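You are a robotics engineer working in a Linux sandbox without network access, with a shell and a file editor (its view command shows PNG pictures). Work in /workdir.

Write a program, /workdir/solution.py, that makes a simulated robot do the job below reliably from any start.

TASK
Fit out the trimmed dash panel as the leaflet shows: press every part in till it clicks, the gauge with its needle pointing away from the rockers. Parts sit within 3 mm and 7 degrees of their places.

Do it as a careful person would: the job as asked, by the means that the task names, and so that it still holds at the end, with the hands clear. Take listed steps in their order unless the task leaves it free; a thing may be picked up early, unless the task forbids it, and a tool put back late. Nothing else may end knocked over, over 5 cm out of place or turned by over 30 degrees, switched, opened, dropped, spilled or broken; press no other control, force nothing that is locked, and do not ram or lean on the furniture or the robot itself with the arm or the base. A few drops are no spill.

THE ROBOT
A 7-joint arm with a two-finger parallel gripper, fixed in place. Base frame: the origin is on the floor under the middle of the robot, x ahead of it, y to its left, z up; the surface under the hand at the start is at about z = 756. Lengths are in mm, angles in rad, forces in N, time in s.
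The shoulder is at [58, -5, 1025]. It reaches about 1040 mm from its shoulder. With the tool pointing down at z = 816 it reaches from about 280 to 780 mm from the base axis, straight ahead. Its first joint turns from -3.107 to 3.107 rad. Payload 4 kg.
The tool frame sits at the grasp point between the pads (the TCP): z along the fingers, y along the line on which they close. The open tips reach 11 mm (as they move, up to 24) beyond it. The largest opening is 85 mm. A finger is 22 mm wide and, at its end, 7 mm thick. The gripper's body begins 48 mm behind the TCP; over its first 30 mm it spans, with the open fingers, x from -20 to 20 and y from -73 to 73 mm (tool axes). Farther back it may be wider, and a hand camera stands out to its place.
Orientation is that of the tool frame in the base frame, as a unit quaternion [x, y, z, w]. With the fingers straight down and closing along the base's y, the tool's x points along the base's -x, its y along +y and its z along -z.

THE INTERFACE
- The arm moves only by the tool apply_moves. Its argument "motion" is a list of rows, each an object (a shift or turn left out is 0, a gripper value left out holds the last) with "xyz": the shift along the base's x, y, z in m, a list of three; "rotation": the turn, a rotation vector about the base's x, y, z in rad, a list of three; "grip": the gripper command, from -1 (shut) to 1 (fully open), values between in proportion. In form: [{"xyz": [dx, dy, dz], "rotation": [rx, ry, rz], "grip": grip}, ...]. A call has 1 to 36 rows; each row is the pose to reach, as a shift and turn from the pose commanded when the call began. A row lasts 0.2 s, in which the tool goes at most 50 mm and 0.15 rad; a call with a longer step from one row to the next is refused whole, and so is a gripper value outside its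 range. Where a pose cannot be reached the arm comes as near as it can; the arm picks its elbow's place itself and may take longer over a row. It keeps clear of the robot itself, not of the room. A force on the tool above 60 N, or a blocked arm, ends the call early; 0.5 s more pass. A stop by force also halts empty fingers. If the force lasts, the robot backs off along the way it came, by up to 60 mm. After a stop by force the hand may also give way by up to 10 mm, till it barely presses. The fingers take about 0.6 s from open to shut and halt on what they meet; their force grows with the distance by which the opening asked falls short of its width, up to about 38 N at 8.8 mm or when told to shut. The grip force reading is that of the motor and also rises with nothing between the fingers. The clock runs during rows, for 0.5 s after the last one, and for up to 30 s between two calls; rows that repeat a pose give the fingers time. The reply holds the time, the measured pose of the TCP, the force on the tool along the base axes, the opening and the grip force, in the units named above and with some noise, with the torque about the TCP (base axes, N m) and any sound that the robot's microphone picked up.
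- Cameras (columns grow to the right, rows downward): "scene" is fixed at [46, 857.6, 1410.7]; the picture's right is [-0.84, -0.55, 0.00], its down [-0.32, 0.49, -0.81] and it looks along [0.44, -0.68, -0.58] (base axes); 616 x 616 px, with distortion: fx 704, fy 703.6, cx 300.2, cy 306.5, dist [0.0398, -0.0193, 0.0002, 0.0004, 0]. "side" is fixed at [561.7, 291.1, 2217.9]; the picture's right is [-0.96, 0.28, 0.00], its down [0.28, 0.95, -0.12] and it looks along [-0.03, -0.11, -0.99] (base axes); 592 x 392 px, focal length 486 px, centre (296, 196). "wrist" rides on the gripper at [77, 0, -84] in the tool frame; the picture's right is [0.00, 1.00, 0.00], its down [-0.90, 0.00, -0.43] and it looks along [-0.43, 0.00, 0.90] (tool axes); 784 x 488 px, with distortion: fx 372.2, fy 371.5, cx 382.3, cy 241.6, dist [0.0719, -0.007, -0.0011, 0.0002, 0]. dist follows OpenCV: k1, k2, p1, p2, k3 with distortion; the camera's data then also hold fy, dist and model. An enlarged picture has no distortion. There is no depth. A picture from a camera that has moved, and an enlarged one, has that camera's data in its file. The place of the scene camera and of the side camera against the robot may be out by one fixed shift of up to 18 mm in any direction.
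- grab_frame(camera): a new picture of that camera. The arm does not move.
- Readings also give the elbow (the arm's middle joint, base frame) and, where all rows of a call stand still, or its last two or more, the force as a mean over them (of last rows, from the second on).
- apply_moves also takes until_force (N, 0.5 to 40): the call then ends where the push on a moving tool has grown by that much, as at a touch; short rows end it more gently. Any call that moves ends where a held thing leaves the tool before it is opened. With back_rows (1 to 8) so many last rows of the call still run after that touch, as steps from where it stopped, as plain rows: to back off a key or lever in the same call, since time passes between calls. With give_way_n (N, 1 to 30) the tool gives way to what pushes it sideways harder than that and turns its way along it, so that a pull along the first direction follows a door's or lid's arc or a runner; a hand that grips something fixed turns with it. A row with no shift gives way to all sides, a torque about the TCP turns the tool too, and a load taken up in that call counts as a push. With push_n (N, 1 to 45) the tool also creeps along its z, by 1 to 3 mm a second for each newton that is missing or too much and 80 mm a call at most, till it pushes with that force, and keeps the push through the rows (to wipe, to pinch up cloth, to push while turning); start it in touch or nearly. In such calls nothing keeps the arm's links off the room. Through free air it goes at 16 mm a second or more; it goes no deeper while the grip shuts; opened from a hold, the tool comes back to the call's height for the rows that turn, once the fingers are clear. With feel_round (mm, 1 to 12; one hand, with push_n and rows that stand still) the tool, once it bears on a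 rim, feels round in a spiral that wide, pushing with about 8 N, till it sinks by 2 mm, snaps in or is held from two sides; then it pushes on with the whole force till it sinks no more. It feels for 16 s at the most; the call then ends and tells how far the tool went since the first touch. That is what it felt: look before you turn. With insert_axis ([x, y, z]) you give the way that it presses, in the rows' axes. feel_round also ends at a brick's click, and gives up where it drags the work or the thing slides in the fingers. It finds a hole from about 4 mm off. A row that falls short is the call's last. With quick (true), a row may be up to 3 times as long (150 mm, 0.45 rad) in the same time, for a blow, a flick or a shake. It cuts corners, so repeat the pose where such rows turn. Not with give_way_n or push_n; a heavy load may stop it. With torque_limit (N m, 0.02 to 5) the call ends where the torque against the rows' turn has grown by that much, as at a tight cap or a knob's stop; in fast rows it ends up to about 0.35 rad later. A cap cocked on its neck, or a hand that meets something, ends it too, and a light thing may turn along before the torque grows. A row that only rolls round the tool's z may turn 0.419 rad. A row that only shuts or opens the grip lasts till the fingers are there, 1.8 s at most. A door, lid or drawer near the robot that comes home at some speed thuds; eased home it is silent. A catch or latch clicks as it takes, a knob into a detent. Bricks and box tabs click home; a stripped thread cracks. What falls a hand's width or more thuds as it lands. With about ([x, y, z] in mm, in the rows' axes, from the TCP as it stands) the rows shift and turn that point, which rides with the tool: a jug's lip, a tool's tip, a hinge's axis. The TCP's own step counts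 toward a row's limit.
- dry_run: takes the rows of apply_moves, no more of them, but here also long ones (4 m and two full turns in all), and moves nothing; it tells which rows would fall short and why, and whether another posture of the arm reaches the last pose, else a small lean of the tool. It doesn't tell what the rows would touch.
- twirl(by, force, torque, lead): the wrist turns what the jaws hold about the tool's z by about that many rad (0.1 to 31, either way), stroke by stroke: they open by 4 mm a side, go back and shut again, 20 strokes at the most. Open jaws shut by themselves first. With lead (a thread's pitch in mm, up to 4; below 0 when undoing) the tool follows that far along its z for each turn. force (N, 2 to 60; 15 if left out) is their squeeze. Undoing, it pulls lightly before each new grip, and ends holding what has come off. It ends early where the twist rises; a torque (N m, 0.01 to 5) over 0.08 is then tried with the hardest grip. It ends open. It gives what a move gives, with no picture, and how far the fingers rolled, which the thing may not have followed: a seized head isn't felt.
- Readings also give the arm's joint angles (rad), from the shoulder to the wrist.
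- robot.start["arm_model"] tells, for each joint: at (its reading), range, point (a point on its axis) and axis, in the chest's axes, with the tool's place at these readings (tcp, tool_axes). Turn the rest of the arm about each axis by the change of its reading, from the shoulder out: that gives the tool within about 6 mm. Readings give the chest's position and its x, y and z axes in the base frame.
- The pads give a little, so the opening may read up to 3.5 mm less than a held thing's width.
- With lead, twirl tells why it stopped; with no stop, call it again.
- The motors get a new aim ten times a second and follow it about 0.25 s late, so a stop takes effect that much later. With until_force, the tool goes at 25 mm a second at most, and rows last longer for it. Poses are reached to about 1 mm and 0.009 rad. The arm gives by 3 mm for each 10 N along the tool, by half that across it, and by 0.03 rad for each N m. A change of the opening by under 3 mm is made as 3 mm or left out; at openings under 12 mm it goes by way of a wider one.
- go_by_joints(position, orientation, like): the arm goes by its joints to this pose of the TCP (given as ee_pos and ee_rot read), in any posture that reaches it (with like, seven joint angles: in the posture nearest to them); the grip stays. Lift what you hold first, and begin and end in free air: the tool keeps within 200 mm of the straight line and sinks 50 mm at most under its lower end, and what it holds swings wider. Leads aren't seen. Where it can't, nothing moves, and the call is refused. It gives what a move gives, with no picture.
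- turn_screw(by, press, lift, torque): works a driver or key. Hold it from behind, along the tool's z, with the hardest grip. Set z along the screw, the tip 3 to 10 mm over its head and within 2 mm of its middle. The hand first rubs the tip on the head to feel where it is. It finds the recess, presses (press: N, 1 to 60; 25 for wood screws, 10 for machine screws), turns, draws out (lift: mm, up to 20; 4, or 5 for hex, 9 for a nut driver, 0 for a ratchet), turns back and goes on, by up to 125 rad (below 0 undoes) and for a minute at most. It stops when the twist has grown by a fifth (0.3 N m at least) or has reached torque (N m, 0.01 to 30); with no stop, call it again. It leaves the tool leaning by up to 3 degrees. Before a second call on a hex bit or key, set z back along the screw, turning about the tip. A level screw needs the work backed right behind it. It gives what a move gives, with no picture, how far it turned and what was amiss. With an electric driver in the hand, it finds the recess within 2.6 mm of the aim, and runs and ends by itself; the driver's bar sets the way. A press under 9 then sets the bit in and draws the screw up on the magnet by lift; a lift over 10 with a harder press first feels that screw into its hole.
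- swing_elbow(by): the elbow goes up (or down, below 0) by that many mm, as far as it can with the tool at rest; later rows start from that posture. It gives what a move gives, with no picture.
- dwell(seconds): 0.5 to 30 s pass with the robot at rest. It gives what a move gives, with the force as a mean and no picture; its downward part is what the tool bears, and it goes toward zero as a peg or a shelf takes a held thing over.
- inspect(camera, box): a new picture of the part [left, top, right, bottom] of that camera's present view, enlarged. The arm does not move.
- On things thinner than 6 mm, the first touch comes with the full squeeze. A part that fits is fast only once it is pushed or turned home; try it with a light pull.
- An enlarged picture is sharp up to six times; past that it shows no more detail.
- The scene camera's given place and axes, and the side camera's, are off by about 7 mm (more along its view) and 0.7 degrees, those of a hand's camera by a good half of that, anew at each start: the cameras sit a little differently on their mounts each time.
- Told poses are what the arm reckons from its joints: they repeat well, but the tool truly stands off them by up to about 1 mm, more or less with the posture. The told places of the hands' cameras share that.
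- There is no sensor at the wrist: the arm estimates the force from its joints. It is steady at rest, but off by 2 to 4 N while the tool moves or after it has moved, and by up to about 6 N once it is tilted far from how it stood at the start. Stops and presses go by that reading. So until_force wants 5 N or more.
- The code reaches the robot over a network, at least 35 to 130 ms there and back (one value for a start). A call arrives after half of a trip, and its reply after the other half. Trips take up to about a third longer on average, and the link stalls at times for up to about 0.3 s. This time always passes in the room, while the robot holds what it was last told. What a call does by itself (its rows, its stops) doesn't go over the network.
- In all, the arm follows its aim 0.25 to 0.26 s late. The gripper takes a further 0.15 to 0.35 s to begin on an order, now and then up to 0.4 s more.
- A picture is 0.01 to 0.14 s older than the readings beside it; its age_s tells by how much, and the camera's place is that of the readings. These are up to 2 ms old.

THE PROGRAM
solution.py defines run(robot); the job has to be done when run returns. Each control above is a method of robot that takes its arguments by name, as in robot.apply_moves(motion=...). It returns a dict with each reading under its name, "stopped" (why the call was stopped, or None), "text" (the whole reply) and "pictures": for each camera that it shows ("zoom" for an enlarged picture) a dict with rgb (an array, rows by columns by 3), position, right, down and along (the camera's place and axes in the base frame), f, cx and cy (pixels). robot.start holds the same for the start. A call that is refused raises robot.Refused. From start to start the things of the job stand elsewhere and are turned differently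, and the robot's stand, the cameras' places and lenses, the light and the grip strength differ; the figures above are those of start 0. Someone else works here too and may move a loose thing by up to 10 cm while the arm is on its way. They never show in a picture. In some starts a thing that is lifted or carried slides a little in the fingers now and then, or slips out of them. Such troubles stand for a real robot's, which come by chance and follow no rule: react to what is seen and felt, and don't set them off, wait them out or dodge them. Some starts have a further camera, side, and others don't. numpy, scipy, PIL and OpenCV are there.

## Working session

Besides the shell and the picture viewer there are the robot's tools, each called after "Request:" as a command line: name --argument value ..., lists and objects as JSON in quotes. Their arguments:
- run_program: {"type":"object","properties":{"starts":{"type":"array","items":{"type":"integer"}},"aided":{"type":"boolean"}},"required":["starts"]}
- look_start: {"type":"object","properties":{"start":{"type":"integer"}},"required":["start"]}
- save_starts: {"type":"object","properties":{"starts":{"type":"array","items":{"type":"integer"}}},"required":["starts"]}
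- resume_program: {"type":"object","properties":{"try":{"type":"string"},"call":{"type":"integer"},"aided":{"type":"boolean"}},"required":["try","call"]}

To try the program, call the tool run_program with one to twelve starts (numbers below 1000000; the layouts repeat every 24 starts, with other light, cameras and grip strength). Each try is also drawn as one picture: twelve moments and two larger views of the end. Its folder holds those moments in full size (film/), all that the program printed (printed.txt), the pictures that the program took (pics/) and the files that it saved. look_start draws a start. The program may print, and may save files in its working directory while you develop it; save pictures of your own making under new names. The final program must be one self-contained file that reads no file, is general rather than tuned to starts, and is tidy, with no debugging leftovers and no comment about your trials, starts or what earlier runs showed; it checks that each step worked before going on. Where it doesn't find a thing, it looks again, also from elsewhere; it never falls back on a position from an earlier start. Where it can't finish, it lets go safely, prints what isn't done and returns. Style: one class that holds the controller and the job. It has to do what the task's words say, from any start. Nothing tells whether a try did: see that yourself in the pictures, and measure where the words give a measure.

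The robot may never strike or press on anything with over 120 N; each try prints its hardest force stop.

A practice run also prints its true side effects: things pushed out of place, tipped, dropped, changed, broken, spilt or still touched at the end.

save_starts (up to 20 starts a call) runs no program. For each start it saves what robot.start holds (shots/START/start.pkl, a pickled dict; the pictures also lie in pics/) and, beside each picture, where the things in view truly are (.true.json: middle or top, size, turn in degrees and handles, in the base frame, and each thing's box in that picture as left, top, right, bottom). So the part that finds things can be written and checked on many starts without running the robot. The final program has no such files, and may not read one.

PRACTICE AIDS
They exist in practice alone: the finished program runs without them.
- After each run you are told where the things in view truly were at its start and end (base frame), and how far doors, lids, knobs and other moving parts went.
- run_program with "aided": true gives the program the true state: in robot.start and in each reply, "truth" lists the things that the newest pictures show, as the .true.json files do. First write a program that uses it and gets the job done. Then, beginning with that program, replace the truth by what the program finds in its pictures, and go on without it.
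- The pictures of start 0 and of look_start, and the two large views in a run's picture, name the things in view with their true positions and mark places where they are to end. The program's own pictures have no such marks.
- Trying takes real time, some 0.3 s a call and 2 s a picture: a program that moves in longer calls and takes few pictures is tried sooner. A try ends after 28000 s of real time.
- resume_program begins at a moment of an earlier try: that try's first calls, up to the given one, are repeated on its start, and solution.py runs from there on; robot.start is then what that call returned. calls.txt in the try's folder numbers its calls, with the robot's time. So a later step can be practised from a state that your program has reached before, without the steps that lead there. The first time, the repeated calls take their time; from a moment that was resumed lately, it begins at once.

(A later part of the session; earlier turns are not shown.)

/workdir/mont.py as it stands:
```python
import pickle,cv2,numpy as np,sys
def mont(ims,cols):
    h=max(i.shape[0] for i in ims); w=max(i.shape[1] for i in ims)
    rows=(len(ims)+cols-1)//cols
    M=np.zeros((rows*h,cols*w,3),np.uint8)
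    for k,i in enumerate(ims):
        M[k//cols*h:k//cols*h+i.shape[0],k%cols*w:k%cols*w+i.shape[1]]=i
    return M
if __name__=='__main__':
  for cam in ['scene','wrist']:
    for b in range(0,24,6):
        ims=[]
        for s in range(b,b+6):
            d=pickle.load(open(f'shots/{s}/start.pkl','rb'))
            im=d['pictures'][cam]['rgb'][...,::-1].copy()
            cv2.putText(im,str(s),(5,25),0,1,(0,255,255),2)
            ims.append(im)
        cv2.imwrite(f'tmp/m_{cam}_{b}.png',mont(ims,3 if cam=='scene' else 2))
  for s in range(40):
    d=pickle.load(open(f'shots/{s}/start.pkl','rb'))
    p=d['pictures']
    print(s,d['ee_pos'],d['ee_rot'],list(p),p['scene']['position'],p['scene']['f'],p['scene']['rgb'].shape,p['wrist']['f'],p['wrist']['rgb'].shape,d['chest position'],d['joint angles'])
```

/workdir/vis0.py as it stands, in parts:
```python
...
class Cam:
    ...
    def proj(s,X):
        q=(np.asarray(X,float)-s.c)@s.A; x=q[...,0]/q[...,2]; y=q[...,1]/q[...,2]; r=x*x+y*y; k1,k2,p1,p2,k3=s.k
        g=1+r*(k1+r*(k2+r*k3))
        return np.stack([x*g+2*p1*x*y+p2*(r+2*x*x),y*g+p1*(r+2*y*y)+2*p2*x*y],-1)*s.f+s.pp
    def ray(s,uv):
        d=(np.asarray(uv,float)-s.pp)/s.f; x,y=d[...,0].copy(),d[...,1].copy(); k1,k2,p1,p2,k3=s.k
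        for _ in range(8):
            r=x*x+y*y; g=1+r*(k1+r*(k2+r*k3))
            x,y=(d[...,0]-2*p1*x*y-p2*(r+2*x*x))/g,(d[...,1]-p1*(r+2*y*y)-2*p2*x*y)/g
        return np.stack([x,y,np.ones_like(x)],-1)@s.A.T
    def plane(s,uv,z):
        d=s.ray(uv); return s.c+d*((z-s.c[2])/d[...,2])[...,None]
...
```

View /workdir/tmp/a.png

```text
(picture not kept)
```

```bash
cd /workdir; cat > a3.py <<'E'
from vis0 import *
from mont import mont
np.set_printoptions(suppress=True,precision=1,linewidth=150)
m=np.array([-1.06,0.7,4.13,0.0007,-0.0063,-0.0031])
L=pickle.load(open('runs/006_start0/log.pkl','rb'))
C=[Cam(l['pic'],m) for l in L if l['tag']=='panel']+[Cam(pickle.load(open('shots/0/start.pkl','rb'))['pictures']['wrist'],m)]
C+=[Cam(l['pic'],m) for l in L if l['tag']=='fing'][:1]
P0=np.array([545.5,200.65,789.55]); th=-1.571; R=Rot.from_rotvec([0,0,th]).as_matrix()
W=lambda X: np.asarray(X,float)@R.T+P0
def box(u,v,a,b,z0,z1): return [[u+i*a,v+j*b,z] for z in (z0,z1) for i,j in((1,1),(1,-1),(-1,-1),(-1,1))]
B=[box(0,0,178,113,-50,-38),box(0,0,160,95,-38,0),box(0,-103,96,7,-38,-24),box(0,103,96,7,-38,-24),box(168,0,7,50,-38,-24),box(-168,0,7,50,-38,-24),box(315,-120,90,15,-50,-38),box(-315,-120,90,15,-50,-38),box(0,135,650,350,-50,-50)]
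E=[(0,1),(1,2),(2,3),(3,0),(4,5),(5,6),(6,7),(7,4),(0,4),(1,5),(2,6),(3,7)]
ims=[]
for k in (12,13,2,6):
    c=C[k]; im=cv2.resize(c.rgb[...,::-1],None,fx=1.25,fy=1.25)
    for b in B:
        X=W(b)
        for i,j in E[4:8] if b is not B[0] else E:
            t=np.linspace(0,1,int(np.linalg.norm(X[i]-X[j])/8)+2)[:,None]; Y=X[i]*(1-t)+X[j]*t; Y=Y[(Y-c.c)@c.A[:,2]>50]
            for p in (c.proj(Y)+.5)*1.25-.5:
                if abs(p).max()<2000: cv2.circle(im,tuple(p.round().astype(int)),1,(0,255,0),-1)
    ims.append(im)
cv2.imwrite('tmp/a.png',mont(ims,2))
# leaflet: bottom corners on the table, from the wrist; top corner from the scene camera
for k,uv in((12,(303,333)),(0,(716,306)),(0,(318,446))): print((C[k].plane(np.array(uv,float),741)-P0)@R)
d=pickle.load(open('shots/0/start.pkl','rb'))['pictures']; s=Cam(d['scene']); t=Cam(d['side'])
def tri(a,ua,b,ub):
    A=np.zeros((3,3)); y=np.zeros(3)
    for c,u in((a,ua),(b,ub)):
        r=c.ray(np.array(u,float)); r/=np.linalg.norm(r); M=np.eye(3)-np.outer(r,r); A+=M; y+=M@c.c
    return (np.linalg.solve(A,y)-P0)@R
print('BR',tri(s,(252,245),t,(209,176)),'BL',tri(s,(63,357),t,(235,311)),'TR',tri(s,(184,88),t,(128,166)))
for s_ in range(0,40,4):
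    d=pickle.load(open(f'shots/{s_}/start.pkl','rb')); c=Cam(d['pictures']['wrist']); print((c.c-d['ee_pos'])@c.A,end=' ')
E
python3 a3.py
```

```text
[222.1 209.6 -48.5]
[-198.8  235.2  -48.5]
[224.3 212.4 -48.5]
BR [218.8 193.7 -42.9] BL [-192.6  228.6  -36.9] TR [251.6 352.7 208. ]
[   0.5  -31.9 -109.2] [  -0.2  -34.  -110.1] [   1.2  -33.5 -109.7] [  -0.   -31.9 -106.4] [  -0.2  -33.6 -110. ] [  -0.9  -32.4 -109.1] [   0.9  -33.2 -109.4] [   0.7  -32.  -109.4] [  -0.7  -33.8 -109.9] [  -0.7  -31.9 -109.2] 
```

View /workdir/tmp/a.png

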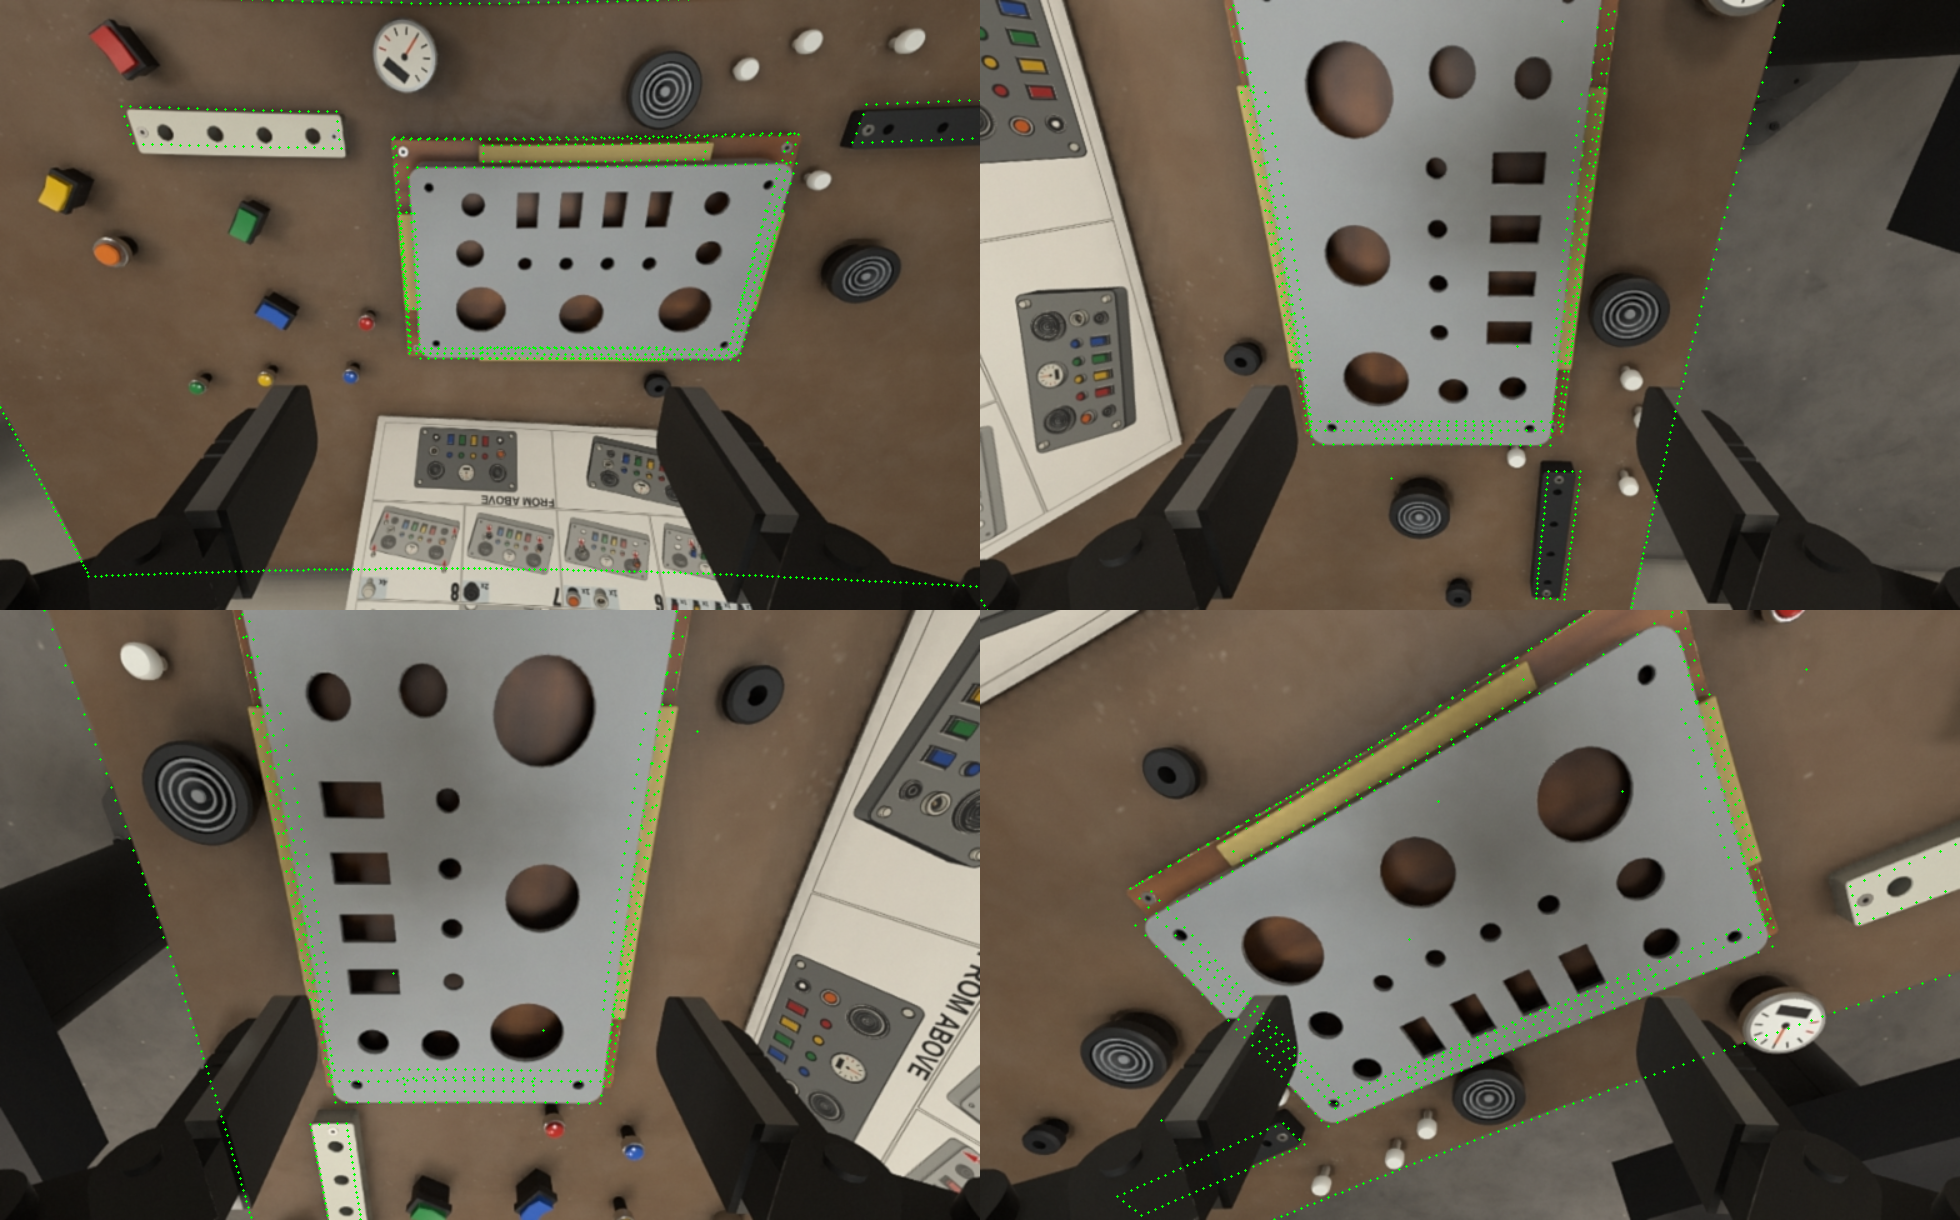

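```bash
cd /workdir && ls -la && cat lib0.py && cat vis0.py && cat mont.py
```

```text
total 72
drwxr-xr-x  7 agent agent 4096 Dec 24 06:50 .
drwxr-xr-x 22 root  root  4096 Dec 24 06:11 ..
-rw-r--r--  1 agent agent 1420 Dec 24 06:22 a1.py
-rw-r--r--  1 agent agent 2264 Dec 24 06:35 a2.py
-rw-r--r--  1 agent agent 2195 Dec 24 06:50 a3.py
-rw-r--r--  1 agent agent 3303 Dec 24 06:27 ba0.py
-rw-r--r--  1 agent agent 2206 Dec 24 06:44 col.py
-rw-r--r--  1 agent agent 4009 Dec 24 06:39 lib0.py
-rw-r--r--  1 agent agent 3274 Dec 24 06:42 meas.py
-rw-r--r--  1 agent agent 1011 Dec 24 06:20 mont.py
drwxr-xr-x  2 agent agent 4096 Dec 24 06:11 pics
drwxr-xr-x  9 agent agent 4096 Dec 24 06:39 runs
drwxr-xr-x 42 agent agent 4096 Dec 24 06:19 shots
-rw-r--r--  1 agent agent 5579 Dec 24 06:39 solution.py
drwxr-xr-x  3 agent agent 4096 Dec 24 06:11 start0
drwxr-xr-x  2 agent agent 4096 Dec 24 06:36 tmp
-rw-r--r--  1 agent agent 1723 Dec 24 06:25 vis0.py
import numpy as np, json, pickle, cv2, os, time
from scipy.spatial.transform import Rotation as Rot
def tool(yaw,tilt=0.0):
    # tool x (camera side) points along azimuth yaw; tilt>0 swings the fingers toward the camera side
    x=np.array([np.cos(yaw),np.sin(yaw),0]); z=np.array([0,0,-1.]); y=np.cross(z,x)
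    return np.column_stack([x,y,z])@Rot.from_rotvec([0,tilt,0]).as_matrix()
class B:
    def __init__(s,robot):
        s.r=robot; s.take(robot.start); s.cp,s.cR=s.p.copy(),s.R.copy(); s.log=[]
    def take(s,r):
        s.last=r; s.p=np.array(r['ee_pos'],float); s.R=Rot.from_quat(r['ee_rot']).as_matrix(); return r
    def show(s,tag=''):
        r=s.last
        print(tag,'t',r['t'],'p',s.p,'cmd',s.cp.round(1),'rerr',Rot.from_matrix(s.R@s.cR.T).as_rotvec().round(3),'F',r['contact_force'],'w',r['gripper_width'],r['grip_force'],'q',r['joint angles'],r['stopped'],{k:v for k,v in r.items() if k not in ('stopped','text','t','ee_pos','ee_rot','contact_force','ft_torque','gripper_width','grip_force','joint angles','elbow',"joints allow a turn about the tool's z of",'chest position','chest axes','truth','pictures')})
    def go(s,p,R=None,grip=None,step=40,hold=0,via=None,**kw):
        p=np.array(p,float); R=s.cR if R is None else R
        d=p-s.cp; w=Rot.from_matrix(R@s.cR.T).as_rotvec()
        n=max(1,int(np.ceil(max(np.linalg.norm(d)/step,np.linalg.norm(w)/0.14))))
        rows=[{'xyz':list(d*(i+1)/n/1000),'rotation':list(w*(i+1)/n)} for i in range(n)]
        rows+=[dict(rows[-1]) for _ in range(hold)]
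        if grip is not None:
            for r in rows: r['grip']=grip
        r=s.take(s.r.apply_moves(motion=rows,**kw))
        if r['stopped']: s.cp,s.cR=s.p.copy(),s.R.copy()
        else: s.cp,s.cR=p,R
        return r
    def jgo(s,p,R,like=None):
        kw={} if like is None else {'like':list(like)}
        r=s.take(s.r.go_by_joints(position=list(map(float,p)),orientation=list(Rot.from_matrix(R).as_quat()),**kw))
        s.cp,s.cR=np.array(p,float),R
        return r
    def pic(s,cam='wrist',box=None,tag=''):
        r=s.r.grab_frame(camera=cam) if box is None else s.r.inspect(camera=cam,box=[int(b) for b in box])
        P=list(r['pictures'].values())[0]
        s.log.append(dict(tag=tag,pic=P,p=s.p.copy(),R=s.R.copy(),w=s.last['gripper_width'],truth=r.get('truth'),q=s.last['joint angles']))
        return P
    def around(s,cam,pt,half):
        P=s.r.start['pictures'][cam]; d=np.array(pt)-P['position']; z=d@P['along']
        u=P['cx']+P['f']*(d@P['right'])/z; v=P['cy']+P['f']*(d@P['down'])/z; h=half*P['f']/z
        H,W=P["rgb"].shape[:2]; u=np.clip(u,h,W-h); v=np.clip(v,h,H-h); return [u-h,v-h,u+h,v+h]
    def save(s): pickle.dump(s.log,open('log.pkl','wb'))
    def exact(s,p,R=None,n=2,**kw):
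        p=np.array(p,float); R=s.cR if R is None else R
        s.go(p,R,**kw)
        for _ in range(n):
            e=p-s.p; w=Rot.from_matrix(R@s.R.T)
            if np.linalg.norm(e)<0.25 and w.magnitude()<0.003: break
            s.go(s.cp+e,w.as_matrix()@s.cR)
    def zoomat(s,pt,half,tag=''):
        c=s.p+s.R@[76.9,0,-84.7]; A=s.R@np.array([[0,1,0],[-.9025,0,-.4306],[-.4306,0,.9025]]).T
        d=(np.array(pt)-c)@A; u=382.3+372*d[0]/d[2]; v=241.6+372*d[1]/d[2]; h=max(41,half*372/d[2]); v=np.clip(v,h,488-h); u=np.clip(u,h*1.6,784-h*1.6)
        return s.pic('wrist',[u-h*1.6,v-h,u+h*1.6,v+h],tag=tag)
def tip(w): return 11+np.sqrt(57.49**2-(37-(85.3-w)/2)**2)-44
def gv(w): return w/42.5-1
def like(p,yaw):
    a=np.arctan2(p[1],p[0]-60); return [a,0.6,0,1.3,0,1.3,(yaw-a+np.pi)%(2*np.pi)-np.pi]
def ik(p,R):
    W=p-309.5*R[:,2]-[60,0,1025]; q1=np.arctan2(W[1],W[0]); r=np.hypot(*W[:2]); d=np.linalg.norm(W)
    c=(d*d-420.8**2-314.3**2)/(2*420.8*314.3)
    if abs(c)>1: return None
    q4=np.arccos(c); q2=np.arctan2(r,W[2])-np.arctan2(314.3*np.sin(q4),420.8+314.3*np.cos(q4))
    M=Rot.from_euler('ZY',[q1,q2+q4]).as_matrix().T@R@np.diag([-1,-1,1]); a,b,c=Rot.from_matrix(M).as_euler('ZYZ')
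    return np.array([q1,q2,0,q4,-a,b,-c])
import numpy as np, cv2, pickle
from scipy.spatial.transform import Rotation as Rot
from scipy.ndimage import map_coordinates
from scipy.optimize import least_squares
class Cam:
    def __init__(s,P,mount=np.zeros(6)):
        s.rgb=P['rgb']; s.P=P
        A=np.column_stack([P['right'],P['down'],P['along']]); u,_,vt=np.linalg.svd(A); s.A0=u@vt; s.c0=np.array(P['position'],float)
        s.f=np.array([P['f'],P.get('fy',P['f'])]); s.pp=np.array([P['cx'],P['cy']]); s.k=np.array(P.get('dist',np.zeros(5)),float)
        s.set(mount)
    def set(s,m):
        s.c=s.c0+s.A0@m[:3]; s.A=s.A0@Rot.from_rotvec(m[3:6]).as_matrix(); return s
    def proj(s,X):
        q=(np.asarray(X,float)-s.c)@s.A; x=q[...,0]/q[...,2]; y=q[...,1]/q[...,2]; r=x*x+y*y; k1,k2,p1,p2,k3=s.k
        g=1+r*(k1+r*(k2+r*k3))
        return np.stack([x*g+2*p1*x*y+p2*(r+2*x*x),y*g+p1*(r+2*y*y)+2*p2*x*y],-1)*s.f+s.pp
    def ray(s,uv):
        d=(np.asarray(uv,float)-s.pp)/s.f; x,y=d[...,0].copy(),d[...,1].copy(); k1,k2,p1,p2,k3=s.k
        for _ in range(8):
            r=x*x+y*y; g=1+r*(k1+r*(k2+r*k3))
            x,y=(d[...,0]-2*p1*x*y-p2*(r+2*x*x))/g,(d[...,1]-p1*(r+2*y*y)-2*p2*x*y)/g
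        return np.stack([x,y,np.ones_like(x)],-1)@s.A.T
    def plane(s,uv,z):
        d=s.ray(uv); return s.c+d*((z-s.c[2])/d[...,2])[...,None]
    def warp(s,X):
        uv=s.proj(X).astype(np.float32); return cv2.remap(s.rgb,uv[...,0],uv[...,1],cv2.INTER_LINEAR)
def grid(c,z,half,res,yaw=0):
    u=np.arange(-half[0],half[0],res); v=np.arange(-half[1],half[1],res)
    U,V=np.meshgrid(u,-v); ex=np.array([np.cos(yaw),np.sin(yaw)]); ey=np.array([-ex[1],ex[0]])
    return np.dstack([c[0]+U*ex[0]+V*ey[0],c[1]+U*ex[1]+V*ey[1],np.full(U.shape,float(z))])
import pickle,cv2,numpy as np,sys
def mont(ims,cols):
    h=max(i.shape[0] for i in ims); w=max(i.shape[1] for i in ims)
    rows=(len(ims)+cols-1)//cols
    M=np.zeros((rows*h,cols*w,3),np.uint8)
    for k,i in enumerate(ims):
        M[k//cols*h:k//cols*h+i.shape[0],k%cols*w:k%cols*w+i.shape[1]]=i
    return M
if __name__=='__main__':
  for cam in ['scene','wrist']:
    for b in range(0,24,6):
        ims=[]
        for s in range(b,b+6):
            d=pickle.load(open(f'shots/{s}/start.pkl','rb'))
            im=d['pictures'][cam]['rgb'][...,::-1].copy()
            cv2.putText(im,str(s),(5,25),0,1,(0,255,255),2)
            ims.append(im)
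        cv2.imwrite(f'tmp/m_{cam}_{b}.png',mont(ims,3 if cam=='scene' else 2))
  for s in range(40):
    d=pickle.load(open(f'shots/{s}/start.pkl','rb'))
    p=d['pictures']
    print(s,d['ee_pos'],d['ee_rot'],list(p),p['scene']['position'],p['scene']['f'],p['scene']['rgb'].shape,p['wrist']['f'],p['wrist']['rgb'].shape,d['chest position'],d['joint angles'])
```

```bash
cd /workdir && cat a2.py && cat ba0.py && cat solution.py | tail -80 && ls runs runs/008_start0 && ls shots/0 shots/0/pics
```

```text
from vis0 import *
from mont import mont
import json,time
np.set_printoptions(suppress=True,precision=1)
H=np.array([[-98,40,24.3,0],[98,40,24.3,0],[0,45,21.3,0],[-57,-8,6.3,0],[-19,-8,6.3,0],[19,-8,6.3,0],[57,-8,6.3,0],[-57,-58,9.3,15.8],[-19,-58,9.3,15.8],[19,-58,9.3,15.8],[57,-58,9.3,15.8],[-108,-18,11.3,0],[108,-18,12.8,0],[-105,-63,10.3,0],[105,-63,10.3,0],[-143,78,3.8,0],[143,78,3.8,0],[-143,-78,3.8,0],[143,-78,3.8,0]],float)
def templ(yaw,res):
    n=int(200/res); a=np.arange(-n,n+1)*res; X,Y=np.meshgrid(a,-a)
    u=X*np.cos(yaw)+Y*np.sin(yaw); v=-X*np.sin(yaw)+Y*np.cos(yaw)
    face=(abs(u)<160)&(abs(v)<95); hole=np.zeros_like(face)
    for h in H: hole|=(np.hypot(u-h[0],v-h[1])<h[2]) if h[3]==0 else (abs(u-h[0])<h[2])&(abs(v-h[1])<h[3])
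    rim=(abs(u)<172)&(abs(v)<107)&~face
    f=face&~hole
    return (f/f.sum()-0.7*hole/hole.sum()-0.3*rim/rim.sum()).astype(np.float32)
res=4
T=[(y,templ(y,res)) for y in np.radians(np.arange(0,360,3))]
out={}; ims=[]; allp=[]
for s in range(24):
    d=pickle.load(open(f'shots/{s}/start.pkl','rb')); o=[]
    for cam in ('scene','side'):
        c=Cam(d['pictures'][cam]); G=grid([400,0],790,(700,1000),res); im=c.warp(G)[...,2].astype(np.float32)
        im=np.log(im+20); im[c.warp(G).sum(2)==0]=np.median(im)
        best=(-9,)
        for y,t in T:
            r=cv2.filter2D(im,-1,t); k=np.unravel_index(r.argmax(),r.shape)
            if r[k]>best[0]: best=(r[k],*G[k][:2],y)
        o.append(best)
    sc,x,y,yaw=o[0]; out[s]=(x,y,yaw)
    ex=np.array([np.cos(yaw),np.sin(yaw)]); ey=np.array([-ex[1],ex[0]])
    hw=np.array([x,y])+H[:,:1]*ex+H[:,1:2]*ey; r=np.hypot(hw[:,0]-60,hw[:,1])
    sh=np.array([60-x,-y]); 
    print(s,[np.array([b[0]*100,b[1],b[2],np.degrees(b[3])]) for b in o],'holes r',r.min().round(),r.max().round(),'shoulder',round(sh@ex),round(sh@ey))
    for t in json.load(open(f'shots/{s}/pics/000_scene.true.json'))['things']:
        q=np.array(t['centre'][:2])-[x,y]; allp.append((q@ex,q@ey,t['size'][1]/2))
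    c=Cam(d['pictures']['side']); sc,x,y,yaw=o[1]
    ims.append(c.warp(grid(np.array([x,y])+100*ey,750,(750,430),3.2,yaw))[...,::-1])
pickle.dump(out,open('tmp/panels.pkl','wb'))
allp=np.array(allp); print(allp.min(0),allp.max(0))
cv2.imwrite('tmp/a.png',mont(ims,4))
from vis0 import *
np.set_printoptions(suppress=True)
import sys
L=pickle.load(open('runs/006_start0/log.pkl','rb'))
tag=sys.argv[1]
L=[l for l in L if l['tag']==tag]
a=np.arctan2(77,84+77*0); 
for l in L:
    c=Cam(l['pic']); 
    if tag=='panel': print((c.c-l['p']-l['R']@np.array([76.9,0,-84.7])).round(2), end=' ')
print()
C=[Cam(l['pic']) for l in L]
H=np.array([[-98,40,24.3,0],[98,40,24.3,0],[0,45,21.3,0],[-57,-8,6.3,0],[-19,-8,6.3,0],[19,-8,6.3,0],[57,-8,6.3,0],[-57,-58,9.3,15.8],[-19,-58,9.3,15.8],[19,-58,9.3,15.8],[57,-58,9.3,15.8],[-108,-18,11.3,0],[108,-18,12.8,0],[-105,-63,10.3,0],[105,-63,10.3,0],[-143,78,3.8,0],[143,78,3.8,0],[-143,-78,3.8,0],[143,-78,3.8,0]],float)
def world(pose,uv):
    ex=np.array([np.cos(pose[3]),np.sin(pose[3])]); ey=np.array([-ex[1],ex[0]])
    xy=pose[:2]+uv[...,:1]*ex+uv[...,1:2]*ey
    return np.concatenate([xy,np.full(xy.shape[:-1]+(1,),pose[2])],-1)
def outline(h):
    if h[3]==0:
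        t=np.linspace(0,2*np.pi,32,endpoint=False); n=np.c_[np.cos(t),np.sin(t)]; return h[:2]+n*h[2],n
    t=np.linspace(-.7,.7,8); o=np.ones(8)
    p=np.r_[np.c_[o,t],np.c_[-o,t],np.c_[t,o],np.c_[t,-o]]; n=np.r_[np.c_[o,0*t],np.c_[-o,0*t],np.c_[0*t,o],np.c_[0*t,-o]]
    return h[:2]+p*h[2:],n
pose=np.array([545.5,200.5,789,-np.pi/2]); m=np.zeros(6); D=np.zeros((len(C),3))
for it,rng in enumerate([7,4,2.5,2,1.5,1.5]):
    obs=[]
    for ci,c in enumerate(C):
        c.set(m); c.c=c.c+D[ci]; g=cv2.GaussianBlur(c.rgb[...,2].astype(np.float32),(0,0),0.6)
        for hi,h in enumerate(H):
            p,n=outline(h); s=np.arange(-rng,rng+.01,0.1)
            uv=c.proj(world(pose,p[:,None]+n[:,None]*s[None,:,None]))
            if uv.min()<3 or uv[...,0].max()>780 or uv[...,1].max()>484: continue
            I=map_coordinates(g,[uv[...,1],uv[...,0]],order=1)
            if I[:,-1].min()<50 and it>0: continue
            G=np.gradient(I,axis=1); from scipy.ndimage import gaussian_filter1d as gf; G=gf(G,2,axis=1)
            k=G.argmax(1); ok=(k>1)&(k<len(s)-2)&(G.max(1)>1)
            for j in np.where(ok)[0]: obs.append((ci,hi,j,*uv[j,k[j]]))
    obs=np.array(obs); ci=obs[:,0].astype(int); hi=obs[:,1].astype(int); jj=obs[:,2].astype(int)
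    free=it>=1
    def un(x):
        return x[:4],x[4:10],(H+x[10:10+76].reshape(-1,4)*(np.c_[np.ones((19,3)),H[:,3]>0]) if free else H),(x[86:].reshape(-1,3) if it>=4 else D)
    def res(x):
        ps,mm,HH,DD=un(x); r=np.zeros(len(obs)); O=np.array([outline(h) for h in HH])
        ex=np.array([np.cos(ps[3]),np.sin(ps[3])]); ey=np.array([-ex[1],ex[0]])
        for k,c in enumerate(C):
            w=ci==k; c.set(mm); c.c=c.c+DD[k]; X=c.plane(obs[w,3:],ps[2])[:,:2]-ps[:2]; q=np.c_[X@ex,X@ey]
            d=q-HH[hi[w],:2]
            r[w]=np.where(HH[hi[w],3]==0,np.linalg.norm(d,axis=1)-HH[hi[w],2],((q-O[hi[w],0,jj[w]])*O[hi[w],1,jj[w]]).sum(1))
        r*=143/HH[15:,0].__abs__().mean()
        return np.r_[r,HH[15:,:2].sum(0),HH[15,1]-HH[16,1]+HH[17,1]-HH[18,1],x[10:86]*1e-3,x[86:]*1.0]
    x=np.r_[pose,m,np.zeros(76),D.ravel()]
    sol=least_squares(res,x,loss='soft_l1',f_scale=0.3,x_scale=np.r_[1,1,1,.01,1,1,1,.01,.01,.01,np.ones(76+D.size)],max_nfev=12)
    pose,m,H,D=un(sol.x); print(it,len(obs),np.median(np.abs(sol.fun)).round(3),pose.round(3),m.round(4))
print(H.round(2)); print(D.round(2))
        r=s.last
        print(tag,'t',r['t'],'p',s.p,'cmd',s.cp.round(1),'rerr',Rot.from_matrix(s.R@s.cR.T).as_rotvec().round(3),'F',r['contact_force'],'w',r['gripper_width'],r['grip_force'],'q',r['joint angles'],r['stopped'],{k:v for k,v in r.items() if k not in ('stopped','text','t','ee_pos','ee_rot','contact_force','ft_torque','gripper_width','grip_force','joint angles','elbow',"joints allow a turn about the tool's z of",'chest position','chest axes','truth','pictures')})
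    def go(s,p,R=None,grip=None,step=40,hold=0,via=None,**kw):
        p=np.array(p,float); R=s.cR if R is None else R
        d=p-s.cp; w=Rot.from_matrix(R@s.cR.T).as_rotvec()
        n=max(1,int(np.ceil(max(np.linalg.norm(d)/step,np.linalg.norm(w)/0.14))))
        rows=[{'xyz':list(d*(i+1)/n/1000),'rotation':list(w*(i+1)/n)} for i in range(n)]
        rows+=[dict(rows[-1]) for _ in range(hold)]
        if grip is not None:
            for r in rows: r['grip']=grip
        r=s.take(s.r.apply_moves(motion=rows,**kw))
        if r['stopped']: s.cp,s.cR=s.p.copy(),s.R.copy()
        else: s.cp,s.cR=p,R
        return r
    def jgo(s,p,R,like=None):
        kw={} if like is None else {'like':list(like)}
        r=s.take(s.r.go_by_joints(position=list(map(float,p)),orientation=list(Rot.from_matrix(R).as_quat()),**kw))
        s.cp,s.cR=np.array(p,float),R
        return r
    def pic(s,cam='wrist',box=None,tag=''):
        r=s.r.grab_frame(camera=cam) if box is None else s.r.inspect(camera=cam,box=[int(b) for b in box])
        P=list(r['pictures'].values())[0]
        s.log.append(dict(tag=tag,pic=P,p=s.p.copy(),R=s.R.copy(),w=s.last['gripper_width'],truth=r.get('truth'),q=s.last['joint angles']))
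        return P
    def around(s,cam,pt,half):
        P=s.r.start['pictures'][cam]; d=np.array(pt)-P['position']; z=d@P['along']
        u=P['cx']+P['f']*(d@P['right'])/z; v=P['cy']+P['f']*(d@P['down'])/z; h=half*P['f']/z
        H,W=P["rgb"].shape[:2]; u=np.clip(u,h,W-h); v=np.clip(v,h,H-h); return [u-h,v-h,u+h,v+h]
    def save(s): pickle.dump(s.log,open('log.pkl','wb'))
    def exact(s,p,R=None,n=2,**kw):
        p=np.array(p,float); R=s.cR if R is None else R
        s.go(p,R,**kw)
        for _ in range(n):
            e=p-s.p; w=Rot.from_matrix(R@s.R.T)
            if np.linalg.norm(e)<0.25 and w.magnitude()<0.003: break
            s.go(s.cp+e,w.as_matrix()@s.cR)
    def zoomat(s,pt,half,tag=''):
        c=s.p+s.R@[76.9,0,-84.7]; A=s.R@np.array([[0,1,0],[-.9025,0,-.4306],[-.4306,0,.9025]]).T
        d=(np.array(pt)-c)@A; u=382.3+372*d[0]/d[2]; v=241.6+372*d[1]/d[2]; h=max(41,half*372/d[2]); v=np.clip(v,h,488-h); u=np.clip(u,h*1.6,784-h*1.6)
        return s.pic('wrist',[u-h*1.6,v-h,u+h*1.6,v+h],tag=tag)
def tip(w): return 11+np.sqrt(57.49**2-(37-(85.3-w)/2)**2)-44
def gv(w): return w/42.5-1
def like(p,yaw):
    a=np.arctan2(p[1],p[0]-60); return [a,0.6,0,1.3,0,1.3,(yaw-a+np.pi)%(2*np.pi)-np.pi]
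def ik(p,R):
    W=p-309.5*R[:,2]-[60,0,1025]; q1=np.arctan2(W[1],W[0]); r=np.hypot(*W[:2]); d=np.linalg.norm(W)
    c=(d*d-420.8**2-314.3**2)/(2*420.8*314.3)
    if abs(c)>1: return None
    q4=np.arccos(c); q2=np.arctan2(r,W[2])-np.arctan2(314.3*np.sin(q4),420.8+314.3*np.cos(q4))
    M=Rot.from_euler('ZY',[q1,q2+q4]).as_matrix().T@R@np.diag([-1,-1,1]); a,b,c=Rot.from_matrix(M).as_euler('ZYZ')
    return np.array([q1,q2,0,q4,-a,b,-c])
np.set_printoptions(suppress=True,precision=2)
def run(robot):
    b=B(robot)
    T=robot.start['truth']
    R=tool(np.pi/2); p=np.array([480,100,950.]); b.jgo(p,R,like=ik(p,R)); print(ik(p,R)); b.show()
    for i,az in [(0,1.2),(2,-1.2),(3,1.3),(4,2.4),(6,2.9),(8,1.9),(11,-1.7),(12,1.0),(14,1.5)]:
        t=T[i]; c=np.array(t['centre'])
        for az_,tl,off,z in [(az,-0.5,50,835),(np.arctan2(c[1],c[0]),0.45,0,835)]:
            R=tool(az_,tl); p=np.array([c[0],c[1],z])+np.array([np.cos(az_),np.sin(az_),0])*off
            q=ik(p,R)
            if q is None: print('far',i); continue
            b.go([b.cp[0],b.cp[1],900])
            try: b.jgo([p[0],p[1],900],R,like=q)
            except robot.Refused as e: print(i,e,q); continue
            b.go(p,R,hold=1); print(i,q,b.last['joint angles'],b.p-p)
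            b.zoomat(c+[0,0,3],t['size'][1]*0.65,'z%d'%i)
    b.go([b.cp[0],b.cp[1],900]); R=tool(0); p=np.array([500,0,900.]); b.jgo(p,R,like=ik(p,R)); b.show()
    for y in (1.3,2.6,1.3,0,-1.3,-2.6):
        b.go(p,tool(y)); print(y,b.last['joint angles'],b.last['elbow'])
    b.take(robot.swing_elbow(by=200)); b.show('swing'); print(b.last['text'])
    for y in (-1.3,0,1.3,2.6):
        b.go(p,tool(y)); print(y,b.last['joint angles'],b.last['elbow'])
    b.take(robot.swing_elbow(by=200)); b.show('swing')
    p=np.array([420,380,900.])
    for y in (2.16,0.59):
      b.go(p,tool(y),grip=1)
      b.pic('scene',b.around('scene',b.p+[0,0,80],130),'hand')
      b.go(p,grip=gv(20)); b.pic('scene',b.around('scene',b.p+[0,0,30],70),'hand')
    b.save()
runs:
002_start1
004_start0
005_start0
006_start0
007_start0
008_start0
009_start0

runs/008_start0:
calls.txt
film
film.png
log.pkl
pics
printed.txt
solution.py
shots/0:
pics
start.pkl

shots/0/pics:
000_scene.json
000_scene.png
000_scene.true.json
000_side.json
000_side.png
000_side.true.json
000_wrist.json
000_wrist.png
000_wrist.true.json
```

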